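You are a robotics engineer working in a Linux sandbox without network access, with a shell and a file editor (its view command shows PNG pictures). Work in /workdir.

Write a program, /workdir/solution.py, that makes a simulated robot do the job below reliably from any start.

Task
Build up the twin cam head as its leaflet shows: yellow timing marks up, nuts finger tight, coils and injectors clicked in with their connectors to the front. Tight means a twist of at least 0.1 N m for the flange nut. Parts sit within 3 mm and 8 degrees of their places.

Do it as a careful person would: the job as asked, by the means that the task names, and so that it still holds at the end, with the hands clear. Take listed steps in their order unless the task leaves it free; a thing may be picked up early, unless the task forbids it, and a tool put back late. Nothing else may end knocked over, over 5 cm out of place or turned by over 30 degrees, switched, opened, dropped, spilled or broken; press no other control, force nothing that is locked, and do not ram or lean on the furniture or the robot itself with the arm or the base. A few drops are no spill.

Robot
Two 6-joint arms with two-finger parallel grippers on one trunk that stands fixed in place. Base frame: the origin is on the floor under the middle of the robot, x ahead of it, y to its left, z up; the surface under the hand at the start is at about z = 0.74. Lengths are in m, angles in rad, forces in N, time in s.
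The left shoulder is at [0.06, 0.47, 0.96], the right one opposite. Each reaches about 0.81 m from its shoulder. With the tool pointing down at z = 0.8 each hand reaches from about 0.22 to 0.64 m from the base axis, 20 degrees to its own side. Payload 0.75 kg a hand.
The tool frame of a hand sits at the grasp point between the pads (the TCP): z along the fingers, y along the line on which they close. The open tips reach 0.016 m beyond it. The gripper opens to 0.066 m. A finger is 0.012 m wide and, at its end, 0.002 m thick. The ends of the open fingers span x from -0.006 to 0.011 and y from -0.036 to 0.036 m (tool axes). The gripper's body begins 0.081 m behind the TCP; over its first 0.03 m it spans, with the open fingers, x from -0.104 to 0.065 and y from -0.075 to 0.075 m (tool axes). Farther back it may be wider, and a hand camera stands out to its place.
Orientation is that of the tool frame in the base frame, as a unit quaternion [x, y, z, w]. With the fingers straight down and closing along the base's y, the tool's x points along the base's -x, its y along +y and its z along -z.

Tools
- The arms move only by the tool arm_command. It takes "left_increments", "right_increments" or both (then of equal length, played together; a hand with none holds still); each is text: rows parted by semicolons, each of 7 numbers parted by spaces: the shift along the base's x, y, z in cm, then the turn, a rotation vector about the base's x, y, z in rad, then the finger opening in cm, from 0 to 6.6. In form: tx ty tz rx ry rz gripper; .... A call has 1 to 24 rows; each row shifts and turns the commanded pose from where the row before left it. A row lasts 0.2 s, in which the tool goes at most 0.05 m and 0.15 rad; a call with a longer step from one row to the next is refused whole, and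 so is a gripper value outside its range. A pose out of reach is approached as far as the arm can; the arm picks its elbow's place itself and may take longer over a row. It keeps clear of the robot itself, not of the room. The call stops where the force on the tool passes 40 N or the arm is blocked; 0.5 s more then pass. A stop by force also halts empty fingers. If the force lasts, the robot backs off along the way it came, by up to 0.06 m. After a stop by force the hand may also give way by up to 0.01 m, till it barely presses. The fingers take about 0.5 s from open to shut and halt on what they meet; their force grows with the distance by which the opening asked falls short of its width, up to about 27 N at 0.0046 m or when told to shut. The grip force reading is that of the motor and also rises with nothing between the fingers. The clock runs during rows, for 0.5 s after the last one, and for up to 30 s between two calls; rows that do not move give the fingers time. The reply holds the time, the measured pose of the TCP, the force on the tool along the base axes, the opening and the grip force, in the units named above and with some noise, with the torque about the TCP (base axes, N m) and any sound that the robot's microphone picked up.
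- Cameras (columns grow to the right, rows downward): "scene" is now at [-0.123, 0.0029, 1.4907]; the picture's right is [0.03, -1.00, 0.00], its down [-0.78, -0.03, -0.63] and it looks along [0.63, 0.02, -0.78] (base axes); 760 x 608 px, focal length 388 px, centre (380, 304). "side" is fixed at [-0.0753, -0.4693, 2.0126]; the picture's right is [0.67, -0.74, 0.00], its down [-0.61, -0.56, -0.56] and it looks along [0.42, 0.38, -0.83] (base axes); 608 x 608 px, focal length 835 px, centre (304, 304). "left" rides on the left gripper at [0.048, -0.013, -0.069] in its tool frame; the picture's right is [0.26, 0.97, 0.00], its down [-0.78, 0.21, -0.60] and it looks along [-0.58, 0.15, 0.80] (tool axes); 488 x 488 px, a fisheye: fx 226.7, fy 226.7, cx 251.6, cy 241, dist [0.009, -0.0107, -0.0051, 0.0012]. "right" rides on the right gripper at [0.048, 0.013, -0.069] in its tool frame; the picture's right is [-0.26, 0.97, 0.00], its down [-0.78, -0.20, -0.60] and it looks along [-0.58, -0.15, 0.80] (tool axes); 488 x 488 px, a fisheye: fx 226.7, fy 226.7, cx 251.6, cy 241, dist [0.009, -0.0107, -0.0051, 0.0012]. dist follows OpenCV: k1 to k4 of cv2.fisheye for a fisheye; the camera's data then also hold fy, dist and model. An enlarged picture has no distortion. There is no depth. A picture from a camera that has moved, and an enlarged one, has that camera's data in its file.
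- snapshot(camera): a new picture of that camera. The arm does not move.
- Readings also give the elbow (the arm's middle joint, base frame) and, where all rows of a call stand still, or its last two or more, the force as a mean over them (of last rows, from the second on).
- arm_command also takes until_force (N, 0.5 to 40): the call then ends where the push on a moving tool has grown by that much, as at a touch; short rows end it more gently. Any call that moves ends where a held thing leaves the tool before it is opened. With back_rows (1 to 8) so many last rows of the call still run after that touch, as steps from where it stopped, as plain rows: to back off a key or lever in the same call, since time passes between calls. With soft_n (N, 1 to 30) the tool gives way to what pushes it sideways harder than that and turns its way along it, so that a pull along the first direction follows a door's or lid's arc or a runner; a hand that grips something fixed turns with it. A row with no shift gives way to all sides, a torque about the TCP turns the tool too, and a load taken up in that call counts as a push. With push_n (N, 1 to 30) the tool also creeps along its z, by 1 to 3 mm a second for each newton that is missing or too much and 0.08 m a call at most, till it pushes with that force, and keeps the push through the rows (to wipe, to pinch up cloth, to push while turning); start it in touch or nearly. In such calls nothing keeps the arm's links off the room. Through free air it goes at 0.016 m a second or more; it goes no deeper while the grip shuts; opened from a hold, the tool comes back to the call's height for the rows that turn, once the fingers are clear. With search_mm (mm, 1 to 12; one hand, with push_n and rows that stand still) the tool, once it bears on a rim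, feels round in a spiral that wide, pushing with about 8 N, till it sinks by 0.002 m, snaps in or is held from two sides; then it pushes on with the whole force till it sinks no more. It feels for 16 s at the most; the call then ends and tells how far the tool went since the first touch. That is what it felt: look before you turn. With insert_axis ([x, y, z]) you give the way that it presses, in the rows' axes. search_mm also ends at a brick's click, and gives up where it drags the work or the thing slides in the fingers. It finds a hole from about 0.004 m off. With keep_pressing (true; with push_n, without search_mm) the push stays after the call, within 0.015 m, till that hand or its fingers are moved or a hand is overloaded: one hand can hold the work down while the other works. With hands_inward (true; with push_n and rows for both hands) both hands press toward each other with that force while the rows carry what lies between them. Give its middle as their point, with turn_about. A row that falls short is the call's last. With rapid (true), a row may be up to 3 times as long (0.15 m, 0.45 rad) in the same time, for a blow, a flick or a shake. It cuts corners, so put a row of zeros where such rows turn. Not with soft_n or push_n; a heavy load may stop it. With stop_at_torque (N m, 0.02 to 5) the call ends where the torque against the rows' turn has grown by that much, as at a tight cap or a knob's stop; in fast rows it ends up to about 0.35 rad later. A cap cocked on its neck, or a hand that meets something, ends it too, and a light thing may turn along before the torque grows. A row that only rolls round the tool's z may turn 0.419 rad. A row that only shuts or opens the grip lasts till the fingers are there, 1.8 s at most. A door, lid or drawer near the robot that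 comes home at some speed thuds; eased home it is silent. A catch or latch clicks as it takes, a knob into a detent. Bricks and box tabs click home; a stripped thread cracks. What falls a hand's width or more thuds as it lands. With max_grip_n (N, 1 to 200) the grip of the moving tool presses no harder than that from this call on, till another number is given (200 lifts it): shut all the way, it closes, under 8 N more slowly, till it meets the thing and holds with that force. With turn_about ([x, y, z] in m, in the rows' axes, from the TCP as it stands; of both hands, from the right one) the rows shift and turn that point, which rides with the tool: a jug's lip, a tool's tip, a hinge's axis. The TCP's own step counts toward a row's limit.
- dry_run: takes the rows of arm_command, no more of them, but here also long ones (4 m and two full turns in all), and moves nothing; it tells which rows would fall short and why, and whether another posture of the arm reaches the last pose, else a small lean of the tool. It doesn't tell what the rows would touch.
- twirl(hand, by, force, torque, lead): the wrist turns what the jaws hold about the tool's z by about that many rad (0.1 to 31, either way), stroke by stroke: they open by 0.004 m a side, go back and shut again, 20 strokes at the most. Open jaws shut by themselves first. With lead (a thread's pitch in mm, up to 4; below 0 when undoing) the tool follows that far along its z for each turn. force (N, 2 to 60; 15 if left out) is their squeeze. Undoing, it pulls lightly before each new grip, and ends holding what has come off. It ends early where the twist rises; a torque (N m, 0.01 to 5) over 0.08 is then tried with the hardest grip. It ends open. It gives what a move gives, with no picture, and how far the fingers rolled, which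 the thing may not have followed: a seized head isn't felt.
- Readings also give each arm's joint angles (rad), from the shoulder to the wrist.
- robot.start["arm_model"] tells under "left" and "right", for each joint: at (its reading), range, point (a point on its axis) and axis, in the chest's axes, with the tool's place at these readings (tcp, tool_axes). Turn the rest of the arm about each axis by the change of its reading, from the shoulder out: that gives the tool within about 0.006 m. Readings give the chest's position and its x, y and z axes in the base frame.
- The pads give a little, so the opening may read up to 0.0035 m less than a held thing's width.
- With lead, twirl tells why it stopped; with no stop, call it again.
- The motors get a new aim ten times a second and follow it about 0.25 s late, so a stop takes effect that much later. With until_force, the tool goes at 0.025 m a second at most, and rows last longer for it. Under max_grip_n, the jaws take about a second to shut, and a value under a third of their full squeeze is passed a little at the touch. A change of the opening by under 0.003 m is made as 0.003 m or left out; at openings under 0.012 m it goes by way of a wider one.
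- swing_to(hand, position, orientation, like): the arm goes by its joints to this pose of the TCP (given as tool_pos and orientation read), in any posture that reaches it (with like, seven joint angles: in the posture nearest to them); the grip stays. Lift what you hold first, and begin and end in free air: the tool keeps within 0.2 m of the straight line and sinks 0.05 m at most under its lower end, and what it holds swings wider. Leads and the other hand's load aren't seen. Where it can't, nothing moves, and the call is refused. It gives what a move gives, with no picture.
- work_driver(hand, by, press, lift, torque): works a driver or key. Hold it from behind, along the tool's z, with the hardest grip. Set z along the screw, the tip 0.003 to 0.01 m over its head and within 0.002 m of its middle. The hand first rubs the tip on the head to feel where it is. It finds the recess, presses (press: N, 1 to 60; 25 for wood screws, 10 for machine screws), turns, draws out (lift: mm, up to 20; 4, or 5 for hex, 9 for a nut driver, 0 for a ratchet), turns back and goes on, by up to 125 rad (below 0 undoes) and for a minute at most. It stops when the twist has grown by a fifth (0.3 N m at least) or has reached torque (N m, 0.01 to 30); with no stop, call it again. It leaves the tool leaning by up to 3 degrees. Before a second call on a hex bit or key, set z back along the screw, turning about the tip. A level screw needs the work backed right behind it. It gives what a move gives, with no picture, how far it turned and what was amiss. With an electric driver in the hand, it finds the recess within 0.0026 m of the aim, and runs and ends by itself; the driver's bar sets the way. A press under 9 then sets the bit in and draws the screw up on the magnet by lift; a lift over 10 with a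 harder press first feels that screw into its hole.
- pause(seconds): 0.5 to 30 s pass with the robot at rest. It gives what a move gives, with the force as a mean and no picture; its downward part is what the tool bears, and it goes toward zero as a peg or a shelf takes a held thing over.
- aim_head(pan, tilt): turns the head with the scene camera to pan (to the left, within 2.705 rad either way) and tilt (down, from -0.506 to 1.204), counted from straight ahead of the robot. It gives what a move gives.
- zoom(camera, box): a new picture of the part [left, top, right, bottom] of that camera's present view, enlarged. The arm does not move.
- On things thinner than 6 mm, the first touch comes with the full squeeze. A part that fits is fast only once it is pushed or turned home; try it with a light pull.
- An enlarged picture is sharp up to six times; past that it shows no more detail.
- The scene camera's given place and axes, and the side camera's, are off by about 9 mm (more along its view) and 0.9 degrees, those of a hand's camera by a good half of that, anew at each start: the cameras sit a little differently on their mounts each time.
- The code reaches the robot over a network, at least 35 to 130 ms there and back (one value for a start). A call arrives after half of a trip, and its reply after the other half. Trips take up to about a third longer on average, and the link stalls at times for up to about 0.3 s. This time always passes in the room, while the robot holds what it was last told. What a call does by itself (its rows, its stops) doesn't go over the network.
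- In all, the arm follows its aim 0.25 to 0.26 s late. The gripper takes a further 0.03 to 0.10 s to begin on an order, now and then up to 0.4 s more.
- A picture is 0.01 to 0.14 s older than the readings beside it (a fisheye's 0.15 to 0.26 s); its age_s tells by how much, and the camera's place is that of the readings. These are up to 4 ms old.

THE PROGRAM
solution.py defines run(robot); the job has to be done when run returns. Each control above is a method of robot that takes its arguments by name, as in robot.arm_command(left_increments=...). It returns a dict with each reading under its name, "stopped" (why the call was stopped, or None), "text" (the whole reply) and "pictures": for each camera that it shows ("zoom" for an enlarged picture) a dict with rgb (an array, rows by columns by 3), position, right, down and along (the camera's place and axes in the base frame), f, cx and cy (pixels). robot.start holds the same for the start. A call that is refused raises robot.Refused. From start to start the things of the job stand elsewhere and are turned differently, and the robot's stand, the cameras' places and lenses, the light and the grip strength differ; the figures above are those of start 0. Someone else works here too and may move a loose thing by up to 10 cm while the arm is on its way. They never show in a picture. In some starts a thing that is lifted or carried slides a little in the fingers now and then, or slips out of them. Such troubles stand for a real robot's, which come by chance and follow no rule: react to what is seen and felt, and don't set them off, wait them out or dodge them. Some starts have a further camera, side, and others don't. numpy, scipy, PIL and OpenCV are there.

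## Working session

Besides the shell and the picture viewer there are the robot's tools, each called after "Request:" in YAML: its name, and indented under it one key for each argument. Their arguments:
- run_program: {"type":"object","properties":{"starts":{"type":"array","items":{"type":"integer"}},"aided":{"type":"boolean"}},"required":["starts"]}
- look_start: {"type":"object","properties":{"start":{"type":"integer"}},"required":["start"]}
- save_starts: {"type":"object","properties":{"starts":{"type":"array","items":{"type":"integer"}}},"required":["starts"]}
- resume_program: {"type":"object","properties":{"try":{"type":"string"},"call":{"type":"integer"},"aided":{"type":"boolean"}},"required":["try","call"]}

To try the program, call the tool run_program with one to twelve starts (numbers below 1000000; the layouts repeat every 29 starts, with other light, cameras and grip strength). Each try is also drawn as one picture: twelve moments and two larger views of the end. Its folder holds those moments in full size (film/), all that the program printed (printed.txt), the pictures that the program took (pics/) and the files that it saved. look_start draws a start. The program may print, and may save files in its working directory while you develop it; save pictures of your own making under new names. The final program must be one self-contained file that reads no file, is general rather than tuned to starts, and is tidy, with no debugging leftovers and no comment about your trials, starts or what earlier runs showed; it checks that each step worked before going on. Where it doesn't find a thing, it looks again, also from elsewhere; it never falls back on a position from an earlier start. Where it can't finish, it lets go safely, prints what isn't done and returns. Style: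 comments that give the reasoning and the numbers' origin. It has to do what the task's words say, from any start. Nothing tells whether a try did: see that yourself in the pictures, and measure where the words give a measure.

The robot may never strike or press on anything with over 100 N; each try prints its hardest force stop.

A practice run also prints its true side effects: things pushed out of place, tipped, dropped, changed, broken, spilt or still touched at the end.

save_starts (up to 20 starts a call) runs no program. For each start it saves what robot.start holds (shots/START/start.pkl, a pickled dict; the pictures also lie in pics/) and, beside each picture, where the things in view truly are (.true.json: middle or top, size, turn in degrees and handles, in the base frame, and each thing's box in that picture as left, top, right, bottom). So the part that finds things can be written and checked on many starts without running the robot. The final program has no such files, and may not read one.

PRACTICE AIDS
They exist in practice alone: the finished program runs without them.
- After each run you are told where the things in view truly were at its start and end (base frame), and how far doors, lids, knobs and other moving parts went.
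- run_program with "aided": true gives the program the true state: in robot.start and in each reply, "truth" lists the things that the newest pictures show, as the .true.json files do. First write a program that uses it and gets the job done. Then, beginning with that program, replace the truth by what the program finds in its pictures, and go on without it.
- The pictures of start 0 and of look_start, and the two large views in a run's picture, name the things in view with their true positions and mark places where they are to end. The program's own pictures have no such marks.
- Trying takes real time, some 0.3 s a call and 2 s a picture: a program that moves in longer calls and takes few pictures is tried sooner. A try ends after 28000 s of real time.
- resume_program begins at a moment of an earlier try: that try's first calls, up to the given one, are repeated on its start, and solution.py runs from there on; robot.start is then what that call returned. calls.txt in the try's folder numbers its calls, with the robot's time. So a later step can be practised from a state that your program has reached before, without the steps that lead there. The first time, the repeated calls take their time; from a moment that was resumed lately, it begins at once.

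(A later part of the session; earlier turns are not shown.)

```bash
cd /workdir && cat src/e_arm.py src/f_look.py
```

```text
class Calibration:
    """Where the hand truly is at given joint readings.  Nearly all of the error lies in the six
    joints' zeros, the arm's foot and the gripper's seat; these are learnt from the hand's pictures.

    The hand's frame lies midway between the middles of the fingertips, with the tool's axes."""

    DOUBTS = np.r_[np.array([2, 1.5, 2, 4, 3, 3]) * DEG, 13, 13, 5, np.array([0.4, 0.4, 1.2]) * DEG,
                   5, 5, 5, np.full(3, 1.2 * DEG)]
    REST = as_covariance([0.4] * 3 + [0.2 * DEG] * 3)      # what these 18 numbers leave unexplained
    TIPS = shift(5.5, 0, 15.5)

    def __init__(self, kinematics):
        self.kinematics = kinematics
        self.errors, self.covariance = np.zeros(18), np.diag(self.DOUBTS ** 2)
        self.sightings = []

    def parts(self):
        middle = pose((550, 0, 850))        # turning the foot about the work keeps its errors apart
        return middle @ from_six(self.errors[6:12]) @ inv(middle), self.TIPS @ from_six(self.errors[12:])

    def predict(self, q):
        """The hand's pose, and how it changes (in its own axes) with each of the errors."""
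        foot, seat = self.parts()
        tool, points, axes = self.kinematics.chain(q + self.errors[:6])
        T = foot @ tool @ seat
        points = apply(foot, np.vstack([points, [(550, 0, 850)] * 3]))
        axes = np.vstack([axes @ foot[:3, :3].T, np.eye(3)])
        R = T[:3, :3]
        turns = np.hstack([np.cross(axes, T[:3, 3] - points) @ R, axes @ R])
        return T, np.vstack([turns[:6], np.hstack([R, np.zeros((3, 3))]), turns[6:], np.eye(6)]).T

    def joints_for(self, hand, near):
        foot, seat = self.parts()
        q = self.kinematics.inverse(inv(foot) @ hand @ inv(seat), near + self.errors[:6])
        return None if q is None else q - self.errors[:6]

    def doubt(self, q):
        slopes = self.predict(q)[1]
        return slopes @ self.covariance @ slopes.T + self.REST

    def learn(self, q, hand, covariance):
        self.sightings = self.sightings[-59:] + [(q, hand, np.linalg.inv(covariance + self.REST))]
        for k in range(4 if len(self.sightings) < 8 else 1):
            normal, pull = np.diag(self.DOUBTS ** -2.0), -self.errors / self.DOUBTS ** 2
            for q, hand, weight in self.sightings:
                T, slopes = self.predict(q)
                miss = to_six(inv(T) @ hand)
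                if k or len(self.sightings) >= 8:       # a picture that was misread loses its say
                    weight = weight / (1 + miss @ weight @ miss / 20)
                normal += slopes.T @ weight @ slopes
                pull += slopes.T @ weight @ miss
            self.covariance = np.linalg.inv(normal)
            self.errors = self.errors + self.covariance @ pull


class Trouble(Exception):
    """A step did not work out."""


class Drive:
    """The command of an arm's joints, and where it leaves them.

    Each joint is a spring with dry friction: it rests until its command has crossed a band whose
    middle is offset by the arm's weight.  The numbers come from a few hundred small test moves."""

    STIFFNESS = np.array([43, 265, 227, 37, 37, 10.4]) * 1000.0     # N mm per rad
    # The sag per mm of lever of the elbow, the wrist and the tool; the friction grows with it.
    SAG = np.array([[0, 13.7, 0, 0, 0, 0], [0, 24, 24.7, 0, 0, 0], [0, 12.3, 12.7, 0, 17, 0]]) * 1e-6
    BAND, GROWTH = np.array([4.6, 1.4, 4.7, 1.7, 1.4, 5]) / 1000, np.array([0, 0.565, 0.33, 0, 0.4, 0])
    # Every shift lands a little off.  So does every turn, and that error stays till the next turn.
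    SHIFT_SCATTER, TURN_SCATTER = 0.35, 0.003

    def __init__(self, kinematics, q):
        self.kinematics, self.load = kinematics, 0.0
        self.stray, self.scale = np.zeros(3), np.ones(6)
        self.covariance = np.diag(np.r_[np.zeros(9), 0.2, 0.05, 0.1, 0.2, 0.2, 0.1] ** 2)      # command, stray, scale
        self.lose(q)

    def slack(self, q):
        """The middle and the half width of each joint's band."""
        T, points, axes = self.kinematics.chain(q)
        levers = [np.sum(axes * np.cross(p - points, -Z), 1) for p in (points[2], points[4], T[:3, 3])]
        sag = -np.sum(self.SAG * levers, 0) - self.load * levers[2] / self.STIFFNESS
        return sag, (self.BAND + self.GROWTH * np.abs(sag)) * self.scale

    def strain(self, q):
        """The torque of the arm's weight and its load on the shoulder, in N m."""
        return -self.slack(q)[0][1] * self.STIFFNESS[1] / 1000

    def to_joints(self, q):
        return np.linalg.inv(self.kinematics.jacobian(q)[1])

    def lead(self, q):
        """How far each joint's command lies from the middle of its band."""
        return self.command + self.to_joints(q)[:, 3:] @ self.stray - q - self.slack(q)[0]

    def forget(self, part, covariance):
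        self.covariance[part], self.covariance[:, part] = 0, 0
        self.covariance[part, part] = covariance

    def lose(self, q):
        """The robot has changed the command by itself."""
        sag, band = self.slack(q)
        self.command = q + sag
        self.forget(slice(6), np.diag((2 * band + 0.005) ** 2))

    def carry(self, load, q):
        before = self.slack(q)[0]
        self.load = load
        self.covariance[:6, :6] += np.diag((0.3 * (self.slack(q)[0] - before)) ** 2)

    def sent(self, command, turned):
        self.covariance[:6, :6] += np.diag(0.0002 ** 2 + (0.003 * (command - self.command)) ** 2)
        self.command = command
        if turned:
            self.stray = np.zeros(3)
            self.forget(slice(6, 9), np.eye(3) * self.TURN_SCATTER ** 2)

    def learn(self, q, ways):
        """In free air every joint rests within its band, and one that has just crept along a known
        way (1 or -1) rests at its edge."""
        band, to_joints, lead = self.slack(q)[1], self.to_joints(q), self.lead(q)
        ways = np.where((ways == 0) & (np.abs(lead) > band), np.sign(lead), ways)
        used = np.flatnonzero(ways)
        slopes = np.c_[np.eye(6), to_joints[:, 3:], -np.diag(ways * band / self.scale)][used]
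        noise = self.SHIFT_SCATTER ** 2 * to_joints[used, :3] @ to_joints[used, :3].T + 0.001 ** 2 * np.eye(len(used))
        gain = self.covariance @ slopes.T @ np.linalg.inv(slopes @ self.covariance @ slopes.T + noise)
        change = gain @ (ways * band - lead)[used]
        self.covariance -= gain @ slopes @ self.covariance
        self.command, self.stray = self.command + change[:6], self.stray + change[6:9]
        self.scale = np.clip(self.scale + change[9:], 0.6, 1.5)


class Arm:
    """One arm with its gripper and camera."""

    def __init__(self, robot, side):
        self.robot, self.side, start = robot, side, robot.start
        chest = pose(np.array(start["chest position"]) * 1000, squared(np.array(start["chest axes"]).T))
        self.kinematics = Kinematics(start["arm_model"][side], chest)
        self.calibration = Calibration(self.kinematics)
        self.hand = Body("hand", np.eye(4))
        self.fingers = [Body("finger", np.eye(4), finger_shape(s), self.hand) for s in (-1, 1)]
        self.rest, self.rest_at = np.zeros(6), np.zeros(3)
        self.read(start)
        self.drive = Drive(self.kinematics, self.q)
        seen = start["pictures"][side]
        self.camera = Body("camera", inv(self.hand.T) @ camera_pose(seen), parent=self.hand)
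        self.opening = min(self.width, 66.0)
        self.held = None
        self.random = np.random.default_rng(0)

    # -- where it is

    def read(self, reply):
        side = self.side
        self.reply = reply
        self.width = reply[side + "_gripper_width"] * 1000
        self.force = np.array(reply[side + "_force"], float)
        for s, finger in zip((-1, 1), self.fingers):
            finger.T = shift(0, s * self.width / 2, 0)
        # The joint readings come in steps of 0.1 degree; the tool's position is ten times finer.
        q = np.array(reply[side + "_joint angles"])[JOINTS]
        tool = pose(np.array(reply[side + "_tool_pos"]) * 1000, Rotation.from_quat(reply[side + "_orientation"]).as_matrix())
        T, J = self.kinematics.jacobian(q)
        weighted = J.T * np.repeat([(0.0006 / 0.08) ** 2, 1], 3)
        self.q = q + np.linalg.solve(weighted @ J + np.eye(6), weighted @ difference(tool, T))
        T = self.calibration.predict(self.q)[0]
        self.hand.T = T @ from_six(self.rest_near(T))

    def rest_near(self, T):
        """What the last picture showed beyond the calibration holds only near where it was taken."""
        return self.rest * np.exp(-(np.linalg.norm(T[:3, 3] - self.rest_at) / 120) ** 2)

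    def seen(self, covariance):
        """A picture has just put the hand where it truly is."""
        if covariance is not None:
            self.calibration.learn(self.q, self.hand.T.copy(), covariance)
        self.rest = to_six(inv(self.calibration.predict(self.q)[0]) @ self.hand.T)
        self.rest_at = self.hand.T[:3, 3].copy()

    def joints_for(self, hand, near=None):
        return self.calibration.joints_for(hand @ inv(from_six(self.rest_near(hand))), self.q if near is None else near)

    # -- moving

    def play(self, steps, command, hold=2, opening=None, **options):
        """Send these steps of the commanded pose, which end at that command of the joints.  Given
        an opening, the fingers go there first."""
        rows = [np.r_[s[:3] / 10, s[3:]] for s in steps] + [np.zeros(6)] * hold
        if opening is not None:
            self.opening, rows = opening, [np.zeros(6)] + rows
        for first in range(0, len(rows), 24):
            text = ";".join(" ".join(f"{v:.5f}" for v in (*row, self.opening / 10)) for row in rows[first:first + 24])
            self.read(self.robot.arm_command(**{self.side + "_increments": text}, **options))
            if self.held and self.width < self.held.width - 4.5:
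                self.lost()
            if self.reply["stopped"]:
                log('   STOPPED', self.reply["stopped"], self.force)
                self.drive.lose(self.q)
                return False
        self.drive.sent(command, np.abs(rows)[:, 3:].sum() > 0.01)
        return True

    def lost(self):
        part, self.held = self.held, None
        part.attach(None)
        log('   LOST', part.name, six(to_six(part.T)), self.reply["stopped"], self.reply.get("heard"), 't', self.reply['t'])
        self.drive.carry(0.0, self.q)
        self.drive.lose(self.q)
        raise Trouble(f"the {part.name} slipped out of the fingers")

    def steps_through(self, commands):
        poses = [self.kinematics.forward(c) for c in commands]
        steps = []
        for before, after in zip(poses, poses[1:]):
            step = difference(after, before)
            n = int(max(np.linalg.norm(step[:3]) / 49, np.linalg.norm(step[3:]) / 0.148)) + 1
            steps += [step / n] * n
        return steps

    def spared(self, poses):
        """Under a camshaft the shoulder stalls when it has to rise against more than 10.4 N m.  Beyond
        9.8 N m it is kept from rising, and the elbow and wrist do the lifting by rolling the shaft."""
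        def rolled(angle):
            return T @ self.held.T @ turn(angle * Y) @ inv(self.held.T)

        def shoulder(angle):
            found = self.joints_for(rolled(angle), q)
            return np.inf if found is None else found[1]

        q, roll, result = self.q, 0.0, []
        for k, T in enumerate(poses + poses[-1:] * 30):
            spare = 9.8 - self.drive.strain(q)
            if k >= len(poses) and (roll == 0 or spare < 0):
                break
            highest = q[1] - (0.008 + 0.016 * spare) * (spare > 0)
            low, roll = max(0.0, roll - 0.06), roll + 0.3
            if shoulder(low) >= highest:
                roll = low
            while roll - low > 1e-5:
                middle = (low + roll) / 2
                low, roll = (low, middle) if shoulder(middle) >= highest else (middle, roll)
            result.append(rolled(roll))
            q = self.joints_for(result[-1], q)
            if q is None:
                break
        return result

    def follow(self, poses, free=True, push=np.zeros(6), **options):
        """Take the hand through these poses, one a row, with a steady push (N and N mm) if asked.
        Each joint's slack is taken up as it sets off or turns back."""
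        drive, path = self.drive, [self.q]
        commands, lead = [drive.command], drive.lead(self.q)
        for T in self.spared(poses) if drive.load > 3 else poses:
            q = self.joints_for(T, path[-1])
            if q is None or np.abs(q - path[-1]).max() > 0.9:
                raise Trouble(f"the {self.side} arm does not reach {T[:3, 3].round()}")
            sag, band = drive.slack(q)
            lead = np.clip(np.clip(lead, -band, band) + band * (q - path[-1]) / 0.001, -band, band)
            commands.append(q + sag + lead + self.kinematics.jacobian(q)[1].T @ push / drive.STIFFNESS)
            path.append(q)
        done = self.play(self.steps_through(commands), commands[-1], **options)
        if free and not done:
            raise Trouble(f"the {self.side} arm was stopped on its way")
        if free:                # a fast joint overshoots its edge
            gentle = np.abs(np.diff(path, axis=0)).max() < 0.03
            drive.learn(self.q, np.sign(lead) * (gentle & (np.sign(lead) * (self.q - path[0]) > 0.003) & (np.abs(lead) >= band)))
        return done

    def go(self, *goals, pace=30.0, **options):
        """Straight from goal to goal at so many mm a row, easing in and out.  Under a load a jerk
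        shows as a force, and the stop that follows would let the arm sag, so it goes slower then."""
        poses, before, pace = [], self.hand.T, min(pace, 13 if self.drive.load else pace)
        for goal in goals:
            way = difference(goal, before)
            rows = max(np.linalg.norm(way[:3]) / pace, np.linalg.norm(way[3:]) / min(0.11, pace / 150))
            n = int(np.ceil(rows + 1.5)) if rows > 0.3 else 1
            pacing = np.minimum(np.minimum(np.arange(n, 0, -1) / 3, np.arange(1, n + 1) / 2), 1)
            poses += [moved(before, way * s) for s in np.cumsum(pacing) / pacing.sum()]
            before = goal
        return self.follow(poses, **options)

    def orbit(self, start, point, angle, drop=0.0, **options):
        """Swing the hand from that pose round the vertical through a point."""
        n = int(abs(angle) / 0.125) + 2
        pacing = np.minimum(np.minimum(np.arange(n, 0, -1), np.arange(1, n + 1)) / 2, 1)
        return self.follow([shift(z=-drop * s) @ about(point, angle * s) @ start for s in np.cumsum(pacing) / pacing.sum()], **options)

    def slide(self, points, by, upright=0.5, pace=6.0, free=True, **options):
        """Shift these points of the hand by rows that don't turn, as they land the most precisely.
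        Each row is the one of many that is expected to miss least, given the scatter and the slack;
        a miss in height counts `upright` times as much as one across."""
        drive, points = self.drive, np.reshape(points, (-1, 3))
        by = np.broadcast_to(by, points.shape)
        n = max(1, int(np.ceil(np.linalg.norm(by.mean(0)) / pace)))
        q, before, command, lead, steps = self.q, self.q, drive.command, drive.lead(self.q), []
        start = apply(self.calibration.predict(q)[0], points)
        band, to_joints = drive.slack(q)[1], drive.to_joints(q)
        draws = self.random.normal(size=(24, 18))
        errors = draws[:, :15] @ np.linalg.cholesky(drive.covariance + 1e-12 * np.eye(15)).T
        scatter = errors[:, :6] + np.c_[drive.SHIFT_SCATTER * draws[:, 15:], errors[:, 6:9]] @ to_joints.T
        scatter = np.vstack([scatter, -scatter])[:, None]
        weights = np.tile((1, 1, upright), len(points)) / np.sqrt(len(points))
        for k in range(1, n + 1):
            T, slopes = self.calibration.predict(q)
            wanted = start + by * k / n - apply(T, points)
            effect = np.vstack([T[:3, :3] @ (slopes[:3, :6] + np.cross(slopes[3:, :6].T, p).T) for p in points])
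            to_joints, step = drive.to_joints(command)[:, :3], wanted.mean(0)
            for spread in (8, 3, 1.2, 0.5):
                tries = np.vstack([step, step + self.random.normal(0, spread, (200, 3))])
                total = lead + scatter + tries @ to_joints.T
                misses = ((total - np.clip(total, -band, band)) @ effect.T - wanted.ravel()) * weights
                step = tries[np.argmin(np.sum(misses ** 2, 2).mean(0) + 0.001 * np.sum((tries - wanted.mean(0)) ** 2, 1))]
            total = lead + to_joints @ step
            lead = np.clip(total, -band, band)
            q = q + total - lead
            command = self.kinematics.inverse(shift(*step) @ self.kinematics.forward(command), command)
            if command is None:
                raise Trouble(f"the {self.side} arm is at the end of its reach")
            steps.append(np.r_[step, 0, 0, 0])
        done = self.play(steps, command, **options)
        note(slide=(by.mean(0), (apply(self.calibration.predict(q)[0], points) - start).mean(0), (apply(self.calibration.predict(self.q)[0], points) - start).mean(0), free))
        if done and free:
            drive.learn(self.q, np.sign(self.q - before) * (np.abs(self.q - before) > 0.002))
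        return done

    def sink(self, points, goals, within, above=0.0, back=Z, tries=10):
        """Bring these points of the hand down to a little above their goals and that near across.
        The way is corrected while going down, since joints that keep their way are the most exact."""
        for _ in range(tries):
            misses = np.reshape(goals - apply(self.hand.T, points), (-1, 3))
            across = misses - np.outer(misses @ back, back)
            height, off = -np.max(misses @ back) - above, np.linalg.norm(across.mean(0))
            if off < within and -1.0 < height < 1.3:
                return True
            rise = -max(height * 0.6, min(height, 2.5)) if height > 0.5 else 0.5 - height + 2.5 * (off > within)
            self.slide(points, across + rise * back)
        return False

    def press(self, point, down, round=0.0, laps=1, **options):
        """Push down at a point of the hand with so many N, and sideways in a circle with so many.
        A plain shift would skid outwards, as the wrist gives way more than the shoulder."""
        drive, (T, J) = self.drive, self.kinematics.jacobian(self.q)
        (sag, band), lever = drive.slack(self.q), apply(self.hand.T, point) - self.hand.T[:3, 3] + T[:3, :3] @ Calibration.TIPS[:3, 3]
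        angles = np.arange(8 * laps + 1) * np.pi / 4 if round else []
        commands = [drive.command]
        for force in [(0, 0, -down / 2), *[(round * np.cos(a), round * np.sin(a), -down) for a in angles], (0, 0, -down)]:
            spring = J.T @ np.r_[force, np.cross(lever, force)] / drive.STIFFNESS
            commands.append(self.q + sag + spring + np.clip(5 * spring, -band, band))
        return self.play(self.steps_through(commands), commands[-1], **options)

    def bear(self, load):
        """Stand still with the joints' springs carrying so many N at the fingers, and no more."""
        self.drive.carry(load, self.q)
        commands = [self.drive.command, self.q + self.drive.slack(self.q)[0]]
        return self.play(self.steps_through(commands), commands[-1])

    def grip(self, opening, **options):
        return self.play([], self.drive.command, opening=opening, **options)

    # -- looking

    def snapshot(self):
        return View(self.robot.snapshot(camera=self.side)["pictures"][self.side], self.camera)

    def zoom(self, view, middle, span):
        return zoom(self.robot, self.side, view, middle, span)


def camera_pose(picture):
    axes = np.array([picture["right"], picture["down"], picture["along"]]).T
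    return pose(np.array(picture["position"]) * 1000, squared(axes))


def zoom(robot, name, view, middle, span):
    """An enlarged picture, so many pixels of the view wide, round that pixel."""
    half = np.array([1, view.size[1] / view.size[0]]) * span / 2
    middle = np.clip(middle, half, view.size - half)
    box = [float(v) for v in np.r_[middle - half, middle + half]]
    return View(robot.zoom(camera=name, box=box)["pictures"]["zoom"], view.camera)


def find_camera_mount(arm):
    """Find the hand's camera from how it sees its own fingers at three openings."""
    shots = []
    for opening in (66, 40, 20):
        arm.grip(opening)
        picture = arm.robot.zoom(camera=arm.side, box=[130, 130, 370, 370])["pictures"]["zoom"]
        shots.append((View(picture, arm.camera), [Body("finger", f.T, f.shape, arm.hand) for f in arm.fingers]))
    # The given place of the camera lies some 5 mm too near the fingertips, and up to 10 mm off that.
    steps = [shift(*s) for s in itertools.product(np.arange(-12, 12.1, 1.5), np.arange(-12, 12.1, 1.5), range(-8, 19, 2))]
    motions = arm.hand.T @ np.array(steps) @ inv(arm.hand.T)
    best = steps[np.argmax(sum(sweep(view, fingers, motions, 4) for view, fingers in shots))]
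    arm.camera.T = inv(best) @ arm.camera.T
    fit = Fit(dict(shots), None, {arm.camera: [3, 3, 3] + [0.5 * DEG] * 3}, doubts=(10, 8, 6, 4, 3, 2, 1.5, 1, 1))
    return fit


def sight(arm, marks, view):
    """Find the hand from its camera's view of things whose places are known."""
    believed, doubt = arm.hand.T, arm.calibration.doubt(arm.q)
    obstacles = arm.fingers + [arm.held] * bool(arm.held)
    if Fit([view], marks, {}, obstacles, (1,)).votes()[1] < 60:     # too little of them is in view
        return None
    spread = np.sqrt(np.trace(doubt[:3, :3]))
    for widen in (1, 2, 4):
        arm.hand.T = believed
        if spread * widen > 1.8:
            cast_about(view, marks, arm.hand, doubt * widen ** 2, obstacles, tries=3000 + widen)
        fit = Fit([view], marks, {arm.hand: doubt * (3 * widen) ** 2}, obstacles, (5, 4, 3, 2, 1.5, 1, 1), {arm.hand: believed})
        if fit.quality() > 0.55:
            return fit
    arm.hand.T = believed
    return None
```

```bash
cd /workdir && cat src/g_plan.py src/g_survey.py src/h_parts.py
```

```text
# ---------------------------------------------------------------- room for the hand

BENCH = 740.0
FARTHEST = 740.0    # the hands reach nothing on the bench beyond this x


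def box_points(xs, ys, zs, step=15):
    lines = [np.linspace(a, b, int(abs(b - a) / step) + 2) for a, b in (xs, ys, zs)]
    points = np.array(list(itertools.product(*lines)))
    return points[np.any((points == points.min(0)) | (points == points.max(0)), 1)]


def hand_points(arm, opening):
    """Points on the hand's skin: the fingers, their rail, the fisheye and the bracket opposite."""
    points = []
    for side, back in itertools.product((-1, 1), (0, 4, 8, 13, 19, 26, 34, 43, 52, 65, 80)):
        front, rear = 5.2 + 0.193 * back, -5.2 - 0.339 * back
        for x, y in itertools.product(np.linspace(front, rear, 4), (0.094 * back, 0.8 + 0.488 * back)):
            points.append((x, side * (opening / 2 + y), -back))
    lens = arm.camera.T[1, 3]
    return np.vstack([points, box_points((-45, 22), (-75, 75), (-130, -96)), box_points((-110, -45), (-30, 30), (-150, -96)),
                      box_points((30, 54), (lens - 14, lens + 14), (-96, -78)), box_points((22, 60), (lens - 20, lens + 20), (-125, -96))])


def skin(body):
    """Points on a body's edges and round faces, in its parent's frame."""
    rows = body.shape.rows
    round_rows = rows[rows[:, 7] > 0]
    rings = [polygon(r[:3], r[7], 6, r[3:6]) for r in round_rows]
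    return apply(body.T, np.vstack([rows[rows[:, 7] == 0, :3], *rings]))


def clearance(points, bodies, most=30.0, bench=True):
    """The least distance from these points to the bodies and the bench."""
    least = min(most, points[:, 2].min() - BENCH) if bench else most
    for body in bodies:
        local = apply(inv(body.world), points)
        low, high = local.min(0), local.max(0)
        for normals, offsets, middle, radius in body.shape.solids:
            if np.linalg.norm(middle - np.clip(middle, low, high)) < radius + least:
                least = min(least, (local @ normals.T - offsets).max(1).min())
    return least


def posture(arm, hand):
    """The joints for this pose of the hand, with the elbow up and the wrist bent down."""
    away = hand[:3, 3] - arm.kinematics.shoulder
    waist = np.arctan2(away[1], away[0]) * arm.kinematics.axes[0][2]
    roll = wrap(np.arctan2(away[1], away[0]) - np.arctan2(-hand[0, 1], hand[1, 1])) * arm.kinematics.axes[0][2]
    return arm.joints_for(hand, np.array([waist, 0.4, 1.4, 0, 0.9, roll]))


def ease(arm, hand):
    """How comfortably the arm reaches a pose: 1 well, 0 barely, less not at all.  A stretched elbow
    and a straight wrist both blow up the scatter of the commands."""
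    q = posture(arm, hand)
    if q is None:
        return -1.0
    return min((q[2] - 0.35) / 0.45, (q[4] - 0.15) / 0.35, (2.3 - abs(q[3])) / 0.5, (2.85 - abs(q[5])) / 0.4,
               (arm.kinematics.high[1] - 0.05 - q[1]) / 0.1, 1.0)


def within_reach(arm, hand):
    """This pose, tipped about the fingertips as little as makes it easy to reach."""
    away = hand[:3, 3] - arm.kinematics.shoulder
    axis = unit(np.cross(away, Z))
    poses = [moved(hand, np.r_[0, 0, 0, axis * angle * DEG]) for angle in (0, 3, -3, 6, -6, 10, -10, 15, -15, 21, -21, 28, -28)]
    return next((T for T in poses if ease(arm, T) > 0.2), hand)


def travel(arm, goal, obstacles, **options):
    """Up, across and down to the goal, no higher than clears the obstacles."""
    points = hand_points(arm, max(arm.width, arm.opening))
    if arm.held:
        points = np.vstack([points, skin(arm.held)])
    obstacles = [b for b in obstacles if b is not arm.held]
    start = arm.hand.T
    for height in np.arange(min(start[2, 3], goal[2, 3]), 1100, 15):
        a, b = (within_reach(arm, shift(z=height - T[2, 3]) @ T) if T[2, 3] < height else T for T in (start, goal))
        way = difference(b, a)
        n = int(np.linalg.norm(way[:3]) / 15 + np.linalg.norm(way[3:]) / 0.1) + 2
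        if all(clearance(apply(moved(a, way * s), points), obstacles) > 12 for s in np.linspace(0, 1, n)):
            break
    stops = [T for T in (a, b) if T is not start and T is not goal]
    return arm.go(*stops, goal, **options)


# ---------------------------------------------------------------- finding things on the bench

class Plan:
    """A view redrawn from straight above, on level planes at any height, as a field of edge directions."""

    def __init__(self, view, middle, reach, step):
        self.view, self.middle, self.step = view, np.array([*middle[:2], 0.0]), step
        self.size = cv2.getOptimalDFTSize(int(2 * reach / step))
        line = (np.arange(self.size) - self.size // 2) * step
        self.points = self.middle + np.dstack([*np.meshgrid(line, line), np.zeros((self.size, self.size))])
        pixel = np.linalg.norm(self.middle + BENCH * Z - view.camera.world[:3, 3]) / view.f
        self.image = cv2.GaussianBlur(view.smooth, (0, 0), max(0.3, 0.35 * step / pixel))
        self.spectra = {}

    def spectrum(self, level):
        if level not in self.spectra:
            pixels = self.view.project(self.points + level * Z)
            field = edge_field(sample(self.image, pixels), 0.9) * self.view.contains(pixels)[..., None]
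            self.spectra[level] = fft2(field[..., 0] + 1j * field[..., 1])
        return self.spectra[level]

    def scores(self, bodies):
        """How well the bodies, which stand at the plan's middle, show at each of its points.  An edge
        is drawn into the nearest of a few levels, so that perspective holds all over the plan."""
        eye, layer = self.view.camera.world[:3, 3], 6 * self.step
        edges = [Edges(self.view, body, bodies) for body in bodies]
        points, directions = (np.vstack(part) for part in zip(*[edge_points(e.body, self.view, e.rows) for e in edges]))
        levels = BENCH + layer * np.round((points[:, 2:] - BENCH) / layer)
        flat, ahead = (eye + (p - eye) * (levels - eye[2]) / (p[:, 2:] - eye[2]) for p in (points, points + directions))
        across = (ahead - flat) @ (-1j, 1, 0)
        weights = np.concatenate([e.rows[:, 6] for e in edges]) * across ** 2 / np.maximum(np.abs(across), 1e-6)
        cells = np.round((flat - self.middle)[:, 1::-1] / self.step).astype(int) % self.size
        total = 0
        for level in np.unique(levels):
            stencil, chosen = np.zeros((self.size, self.size), np.complex64), levels[:, 0] == level
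            np.add.at(stencil, tuple(cells[chosen].T), weights[chosen])
            total = total + self.spectrum(level) * np.conj(fft2(stencil))
        return ifft2(total).real / np.abs(weights).sum()

    def candidates(self, bodies, rests, count):
        """The likeliest poses of the first body, which the others ride on, with their scores.
        `rests` are the ways that it may stand, as poses on the bench under the origin."""
        scores = []
        for rest in rests:
            bodies[0].T = shift(*self.middle) @ rest
            scores.append(self.scores(bodies))
        best, which = np.max(scores, 0), np.argmax(scores, 0)
        peaks = np.argwhere(best == cv2.dilate(best, np.ones((7, 7), np.uint8)))
        peaks = sorted(map(tuple, peaks), key=lambda cell: -best[cell])[:count]
        return [(best[cell], shift(*self.points[cell]) @ rests[which[cell]]) for cell in peaks]


def standing(step, period=360, rest=np.eye(4)):
    """On the bench, turned in steps of so many degrees; those that face the robot come first."""
    return [shift(z=BENCH) @ turn(angle * DEG * Z) @ rest for angle in sorted(np.arange(-period / 2, period / 2, step), key=abs)]


def level_doubts(T, across, round, up=0.01):
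    """The doubts, in its own axes, of a thing at T that can only slide and turn on the bench."""
    axes = block_diag(T[:3, :3], T[:3, :3])
    return axes.T @ as_covariance([across, across, up, 0.002 * up, 0.002 * up, round]) @ axes


def locate(plans, bodies, rests, others, count=5, up=0.01):
    """Put the first body, which the others ride on, where the plans' views show them best, and tell how
    well.  Places inside or behind the other things, or out of the hands' reach, are passed over."""
    first, views = bodies[0], [plan.view for plan in plans]
    tried, best = [], (0.0, first.T)
    for score, first.T in sorted((c for plan in plans for c in plan.candidates(bodies, rests, 40)), key=lambda c: -c[0]):
        middle = skin(first).mean(0)
        if (middle[0] < FARTHEST and all(np.linalg.norm(middle - p) > 6 for p in tried)
                and not hidden(middle[None], views[0].camera.world[:3, 3], others)[0]):
            tried.append(middle)
            quality = Fit(views, bodies, {first: level_doubts(first.T, 3, 0.1, up)}, others, (4, 2.5, 1.5, 1, 1)).quality()
            log('   candidate', first.name, '%.2f %.2f' % (score, quality), first.T[:3, 3].round(), round(yaw_of(first.T) / DEG))
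            best = max(best, (quality, first.T), key=lambda b: b[0])
            if len(tried) == count:
                break
    quality, first.T = best
    return quality


class Scene:
    """The head's camera.  Its given place is some mm and a degree off, till the kit has put that right."""

    DOUBTS = [9, 9, 12] + [0.9 * DEG] * 3

    def __init__(self, robot, pan, tilt):
        self.robot = robot
        robot.aim_head(pan=pan, tilt=tilt)
        picture = robot.snapshot(camera="scene")["pictures"]["scene"]
        self.given = camera_pose(picture)
        self.camera = Body("scene camera", self.given)
        self.wide = View(picture, self.camera)

    def view(self, middle, reach):
        """An enlarged picture that reaches so far to either side of that point."""
        middle = np.array(middle, float)
        ends = self.wide.project(middle + np.outer((-reach, reach), Y))
        return zoom(self.robot, "scene", self.wide, self.wide.project(middle), np.clip(np.ptp(ends[:, 0]), 110, 600))

    def tiles(self):
        """Three pictures of all the bench that the hands reach, with the points that they are centred on."""
        return [(self.view((520, y, BENCH + 30), 300), (520, y)) for y in (380, 0, -380)]

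    def level(self, views, fixtures, bodies):
        """Correct the camera, and the fixtures with it, so that these stand flat on the bench."""
        for fixture in fixtures:
            flat = pose((*fixture.T[:2, 3], BENCH), rot(yaw_of(fixture.T) * Z))
            if len(fixtures) == 1:
                self.camera.T = flat @ inv(fixture.T) @ self.camera.T
            fixture.T = flat
        free = {self.camera: self.DOUBTS} | dict.fromkeys(fixtures, [30, 30, 0, 0, 0, 0.1])
        return Fit(views, bodies, free, doubts=(7, 5, 3, 2, 1.5, 1, 1), ties={self.camera: self.given}).quality()


# ---------------------------------------------------------------- the loose parts

def hold(point, tilt, azimuth=0.0):
    """The hand's pose with the lowest spot of its pads at that point."""
    return pose(point, aim(azimuth * DEG, tilt * DEG)) @ shift(x=-4 * np.clip(tilt / 25, -1, 1))


def spins(count):
    return [turn(2 * np.pi * k / count * Z) for k in range(count)]


class Part(Body):
    """A loose thing, with the grasps (poses of the hand in its frame) to fetch it and to fit it."""

    turns = spins(1)        # those that leave it looking the same
    weight = 0.0            # in N, where the joints feel it
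    rest = np.eye(4)        # how it stands on the bench
    stage_yaw = 0.0         # how it is put down for the left hand
    lying = (2, 2, 0.3, 0.003, 0.003, 0.05)        # doubts about its pose before it is picked up
    gripped = (1, 0.5, 1, 0.02, 0.04, 0.03)        # and in the fingers
    plain = 0.6             # the least share of its edges that shows when it is there

    def __init__(self, T=np.eye(4), parent=None):
        super().__init__(self.name, T, self.shape, parent)
        points = self.shape.rows[:, :3]
        self.middle = (points.min(0) + points.max(0)) / 2
        self.reach = np.linalg.norm(points - self.middle, axis=1).max()

    @property
    def centre(self):
        return apply(self.world, self.middle)


class Tappet(Part):
    name, shape, turns, width, opening = "tappet", tappet_shape(), spins(24), 27.9, 38
    lying, gripped, plain = (1.5, 1.5, 0.3, 0.005, 0.005, 0.001), (1, 1, 1, 0.04, 0.04, 0.001), 0.55
    fetch = [hold((0, 0, 12), tilt) for tilt in (0, 10, 20, 30)]
    fit = [hold((0, 0, 14), tilt) for tilt in range(10, 46, 5)]


def shaft_grasp(tilt, lean, way):
    """Across the coloured band, the fingers tipped round the shaft and leaning that way along it."""
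    along = unit((np.tan(tilt * DEG), way * np.tan(lean * DEG), -1))
    closing = way * unit(np.cross(Y, along))
    return pose((0, 2, 0), np.c_[np.cross(closing, along), closing, along]) @ shift(z=7)


class Camshaft(Part):
    name, shape, width, opening, weight = "camshaft", camshaft_shape(), 21.0, 34, 6.0
    rest = shift(z=20.3) @ turn(4 * DEG * X)        # on its sprocket and its last cam
    lying, gripped, plain = (2, 2, 1, 0.01, 0.08, 0.02), (1, 1, 1, 0.04, 0.04, 0.02), 0.55
    fetch = [shaft_grasp(tilt, lean, 1) for tilt in (46, 41, 36) for lean in (0, 5, 10)]
    fit = [shaft_grasp(tilt, lean, -1) for tilt in (40, 36, 32, 28) for lean in (0, 5, 10)]


class Bridge(Part):
    name, shape, turns, width, opening, weight = "bridge", bridge_shape(), spins(2), 18.0, 32, 1.0
    stage_yaw = -30 * DEG
    lying, gripped, plain = (2.5, 2.5, 0.5, 0.003, 0.003, 0.03), (1, 0.5, 1, 0.02, 0.04, 0.015), 0.7
    fetch = [hold((x, 0, 6), tilt) for x in (0, 20, -20) for tilt in (0, 10, 20, 30)]
    fit = [hold((x, 0, 8), tilt) for x in (0, -10, -20) for tilt in range(10, 47, 6)]


def nut_grasp(tilt):
    return hold((tilt / 28, 0, 4.5), tilt)


class Nut(Part):
    name, shape, turns, width, opening = "nut", nut_shape(), spins(6), NUT_FLATS, 26
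    stage_yaw = -60 * DEG
    lying, gripped = (2, 2, 0.3, 0.003, 0.003, 0.1), (1, 0.5, 1, 0.02, 0.03, 0.03)
    fetch = [hold((0, 0, 3.5), tilt) for tilt in (0, 10, 20, 30)]


class Injector(Part):
    name, shape, width, opening = "injector", injector_shape(), 17.4, 31
    lying, gripped = (1.5, 1.5, 1, 0.02, 0.02, 0.05), (1, 0.5, 1, 0.03, 0.03, 0.03)
    length, depth = INJECTOR_LENGTH, 16.0       # how deep its tip goes in
    fit = [hold((0, 0, -27), tilt) for tilt in range(25, 51, 5)]       # steeper, the camera misses its tip


class Coil(Part):
    name, shape, width, opening = "coil", coil_shape(), 29.5, 43
    lying, gripped = Injector.lying, Injector.gripped
    length, depth = COIL_LENGTH, 59.5
    fit = [hold((0, 0, -14), tilt) for tilt in range(25, 51, 5)]
```

```bash
cd /workdir && cat src/i_cell.py
```

```text
# ---------------------------------------------------------------- handling

def backed(hand, by):
    """The hand drawn back from a grasp: upwards as far as the fingers' faces let it."""
    return shift(*by * unit(Z - hand[2, 1] * hand[:3, 1])) @ hand


class Cell:
    """The two arms, the scene camera and all that is known to stand on the bench."""

    def __init__(self, robot):
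        self.robot = robot
        self.left, self.right = Arm(robot, "left"), Arm(robot, "right")
        self.scene = None
        self.things = []        # everything that a hand must keep clear of
        self.marks = []         # those of them whose places are sure enough to steer by

    def others(self, *parts):
        return [b for b in self.things if b not in parts and b.parent is None]

    def mark(self, part, sure):
        self.marks = [b for b in self.marks if b is not part] + [part] * sure

    def park(self, *arms):
        """To the side, where the arm hides nothing of the kit and is out of the other's way."""
        for arm in arms:
            side = 1 if arm is self.left else -1
            goal = pose((280, side * 440, 930), aim(-side * 10 * DEG))
            if np.linalg.norm(difference(goal, arm.hand.T)[:3]) > 40:
                travel(arm, goal, self.others())

    # -- choosing poses

    def merit(self, arm, hand, opening, obstacles, rise=30):
        """1 for a pose that is easy to reach and has 4 mm of room, less for a worse one."""
        askew = abs(wrap(arm.kinematics.bearing(hand[:3, 3]) - azimuth_of(hand)))
        if askew > 140 * DEG:
            return -9.0
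        least = min(ease(arm, hand), ease(arm, shift(z=rise) @ hand))
        if least > 0:
            room = clearance(apply(hand, hand_points(arm, opening)), obstacles, 4) / 4
            least = least * room if room > 0 else room
        return least - 0.1 * askew

    def best_turn(self, arm, part, T, grasp):
        """The best of the ways to have the part at T in this grasp, and its merit."""
        near = [b for b in self.others(part) if np.linalg.norm(b.T[:3, 3] - T[:3, 3]) < 330]
        merits = [self.merit(arm, T @ S @ grasp, part.opening - 3, near + [Body("", T @ S, part.shape)]) for S in part.turns]
        return T @ part.turns[np.argmax(merits)], max(merits)

    def best_grasp(self, arm, part, places, grasps):
        """The grasp that serves best at all these places of the part; earlier ones are preferred."""
        best, choice = -np.inf, None
        for k, grasp in enumerate(grasps):
            worst = np.inf
            for T in places:
                if worst > best:
                    worst = min(worst, self.best_turn(arm, part, T, grasp)[1] - 0.15 * k / len(grasps))
            if worst > best:
                best, choice = worst, grasp
        log(' grasp', part.name, arm.side, 'merit %.2f' % best, 'tool', choice[:3, 2], choice[:3, 3])
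        return choice, best

    def free_spot(self, part):
        """A pose on the bench for handing the part over: about equally near both shoulders, with room round it."""
        spots = sorted(itertools.product(range(270, 411, 20), range(-80, 81, 20)), key=lambda p: np.hypot(p[0] - 330, p[1]))
        poses = [shift(*p, BENCH) @ turn(part.stage_yaw * Z) @ part.rest for p in spots]
        points, others = skin(Body("", np.eye(4), part.shape)), self.others(part)
        return max(poses, key=lambda T: clearance(apply(T, points), others, 45, bench=False))

    # -- looking

    def look(self, arm, part, doubts):
        """Find the hand and the part anew in the hand's pictures.  Returns how well the part shows."""
        marks = [b for b in self.marks if b is not part]
        wide = arm.snapshot()
        sighted = sight(arm, marks, wide)
        span = 2 * wide.f * (part.reach + 22) / np.linalg.norm(part.centre - arm.camera.world[:3, 3])
        views = [wide] + ([arm.zoom(wide, wide.project(part.centre), span)] if span < 300 else [])
        obstacles, believed, hand = arm.fingers + self.others(), part.T, arm.hand.T
        unsure = 0 if sighted or part is arm.held else 2.5
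        cast_about(views[-1], [part], part, np.hypot(doubts, [unsure] * 3 + [0] * 3), obstacles, blurs=(6, 4, 2), tries=1200)
        fit = Fit(views, marks * bool(sighted) + [part], {arm.hand: arm.calibration.doubt(arm.q) * 4, part: doubts},
                  obstacles, (4, 3, 2, 1.5, 1, 1), {part: believed})
        show(fit, part.name)
        quality = fit.quality([part], views[-1])
        log('  look', part.name, 'marks', sighted and round(fit.quality(marks), 2), 'part %.2f %.2f' % (quality, fit.quality([part])), six(to_six(inv(believed) @ part.T)), 'hand', six(difference(arm.hand.T, hand)))
        if quality < 0.35:
            part.T = believed
            arm.hand.T = arm.hand.T if sighted else hand
        arm.seen(fit.covariance[arm.hand] if sighted else None)
        return quality

    def spot(self, part):
        """Check with the scene camera that the part is about where it was, and make its place exact."""
        view, believed, others = self.scene.view(part.centre, part.reach + 60), part.T, self.others(part)
        doubts = level_doubts(part.T, 3, max(part.lying[5], 0.02) * (part.lying[5] > 0.001), 0.3)
        doubts += as_covariance((0, 0, 0, *part.lying[3:5], 0))
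        cast_about(view, [part], part, doubts, others, blurs=(6, 3, 2), tries=1500)
        fit = Fit([view], [part], {part: doubts}, others, (4, 2.5, 1.5, 1, 1), {part: believed})
        show(fit, 'spot_' + part.name)
        log('  spot', part.name, '%.2f' % fit.quality(), six(difference(part.T, believed)))
        if fit.quality() < part.plain:
            part.T = believed
        return fit.quality() >= part.plain

    def find(self, part):
        """Look for a part that is not where it was: near there, then all over the bench."""
        self.park(self.left, self.right)
        if self.spot(part):
            return
        last, step = part.centre, min(3.0, part.reach / 9)
        rests = standing(min(15, 200 / part.reach), 360 / len(part.turns), part.rest)
        for views in (lambda: [(self.scene.view(last, 150 + part.reach), last)], self.scene.tiles):
            if locate([Plan(view, middle, 330, step) for view, middle in views()], [part], rests, self.others(part)) > part.plain:
                log('  FOUND', part.name, six(to_six(part.T)))
                return
        part.T = shift(*last - part.centre) @ part.T
        raise Trouble(f"the {part.name} is nowhere to be seen")

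    # -- picking and placing

    def pick(self, arm, part, grasp):
        """Take the part in this grasp and lift it clear."""
        part.T = self.best_turn(arm, part, part.T, grasp)[0]
        self.mark(part, False)
        arm.opening = part.opening
        travel(arm, backed(part.T @ grasp, 28), self.others())
        if self.look(arm, part, part.lying) < 0.4:
            raise Trouble(f"the {part.name} is not where it was")
        goal = part.T @ grasp
        arm.go(backed(goal, 14), pace=8)
        arm.sink(np.zeros(3), goal[:3, 3], 1.3, back=unit(backed(goal, 1)[:3, 3] - goal[:3, 3]), tries=7)
        log('  at', six(difference(arm.hand.T, goal)))
        arm.grip(0)
        log('  grip %.1f' % arm.width, six(difference(arm.hand.T, goal)), arm.reply[arm.side + '_grip_force'])
        if not part.width - 3.5 < arm.width < part.width + 1.5:     # the pads give up to 3.5 mm
            self.let_go(arm, part.opening)
            raise Trouble(f"the fingers missed the {part.name}")
        part.attach(arm.hand)
        part.T[1, 3] -= apply(part.T, grasp[:3, 3])[1]      # the fingers centre what they hold
        arm.held = part
        if part.weight:
            arm.bear(part.weight)
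        arm.go(shift(z=25) @ arm.hand.T, pace=8, free=False)
        log('  lifted', six(difference(arm.hand.T, goal)), arm.force, 't', arm.reply['t'], 'call', self.robot.n)

    def let_go(self, arm, opening):
        """Open the fingers and draw them back."""
        part, arm.held = arm.held, None
        if part:
            if part.weight:
                arm.bear(0)
            part.attach(None)
        arm.grip(opening)
        arm.go(within_reach(arm, backed(arm.hand.T, 28)), pace=10)

    def set_down(self, arm, T):
        """Lower the held part to that pose on the bench, till it bears."""
        part = arm.held
        travel(arm, shift(z=14) @ T @ inv(part.T), self.others())
        self.look(arm, part, part.gripped)
        arm.go(shift(z=10) @ T @ inv(part.T), pace=8)
        for _ in range(8):
            before = part.world[2, 3]
            height = before - T[2, 3]
            arm.slide(part.T[:3, 3], (0, 0, -max(3, height - 3)), upright=1, free=height > 8)
            log('   lower', six(difference(part.world, T)), arm.force[2])
            if height < 5 and before - part.world[2, 3] < 0.8:
                break
        self.let_go(arm, part.opening)
        part.T = pose((*part.T[:2, 3], T[2, 3]), T[:3, :3])

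    def hand_over(self, part):
        """Have the right hand put the part where the left one can take it."""
        arm, spot = self.right, self.free_spot(part)
        self.park(self.left)
        grasp, merit = self.best_grasp(arm, part, [part.T, spot], part.fetch)
        if merit < -0.3:
            raise Trouble(f"no hand can get at the {part.name}")
        self.pick(arm, part, grasp)
        if part.weight > 3:     # the shoulder can lift that much only nearer to itself
            arm.go(shift(x=min(0, 480 - part.centre[0]), z=10) @ arm.hand.T, pace=10)
        self.set_down(arm, self.best_turn(arm, part, spot, grasp)[0])
        self.park(arm)

    def take(self, part, places, grasps):
        """Get the part into the left hand, in a grasp that will also do at those places."""
        for handed in (False, True):
            grasp, merit = self.best_grasp(self.left, part, [part.T], grasps)
            if handed or merit > 0.6:
                break
            self.hand_over(part)
            self.find(part)
        self.pick(self.left, part, self.best_grasp(self.left, part, [*places, part.T], grasps)[0])

    def enter(self, arm, points, rims, depth, within):
        """Lower these points of the held part through these rims, that deep.  A part that stops
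        short is lifted out again: pushing on would only skid it or wedge it."""
        part = arm.held
        local = apply(part.T, points)
        arm.sink(local, rims, within, above=1.8)
        misses = np.reshape(rims - apply(arm.hand.T, local), (-1, 3))
        log('   poised', -misses.ravel())
        stuck = 0
        for _ in range(9):
            before = misses[:, 2].mean()
            if before > depth:
                return True
            if stuck > 2 or (stuck and before < 0.5):
                break
            if stuck:       # caught in the mouth, on an edge
                arm.press(local.reshape(-1, 3).mean(0), 2 + stuck, 1.5 * stuck)
            else:
                misses[:, :2] *= 0.6
                misses[:, 2] = -min(max(4, 3.5 - before), max(depth + 2 - before, 3))
                arm.slide(local, misses, free=False)
            misses = np.reshape(rims - apply(arm.hand.T, local), (-1, 3))
            log('   press' if stuck else '   down', -misses.ravel(), arm.force[2])
            stuck = stuck + 1 if misses[:, 2].mean() < before + 0.7 else 0
        return misses[:, 2].mean() > depth

    def put_in(self, arm, mouth, points, depth, doubts, within=0.7):
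        """Bring the held part to the pose where these points of it meet their rims, and on by that depth."""
        part = arm.held
        travel(arm, shift(z=14) @ mouth @ inv(part.T), self.others())
        for _ in range(4):
            self.look(arm, part, doubts)
            for height in (10, 8, 6):       # the shifts that follow leave the turn as it is
                arm.go(shift(z=height) @ mouth @ inv(part.T), pace=8)
                log('  go miss', six(difference(part.world, shift(z=height) @ mouth)))
                if np.linalg.norm(difference(part.world, mouth)[3:]) < 0.6 * DEG:
                    break
            done = self.enter(arm, points, apply(mouth, points), depth, within)
            log('  ENTER', done, six(difference(part.world, mouth)), 'call', self.robot.n)
            if done:
                return
            arm.go(shift(z=14) @ mouth @ inv(part.T), pace=8)
        raise Trouble(f"the {part.name} does not go in")

    def check_seated(self, arm, part, seat, doubts):
        """Look that the part lies in its seat; from then on it serves as a mark."""
        part.T = seat
        quality = self.look(arm, part, doubts)
        miss = difference(part.T, seat)
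        log('  SEATED?', part.name, '%.2f' % quality, six(miss))
        if quality < 0.4 or np.linalg.norm(miss[:3]) > 2.5 or np.linalg.norm(miss[3:]) > 6 * DEG:
            raise Trouble(f"the {part.name} is not in its seat")
        part.T = seat
        self.mark(part, True)
```

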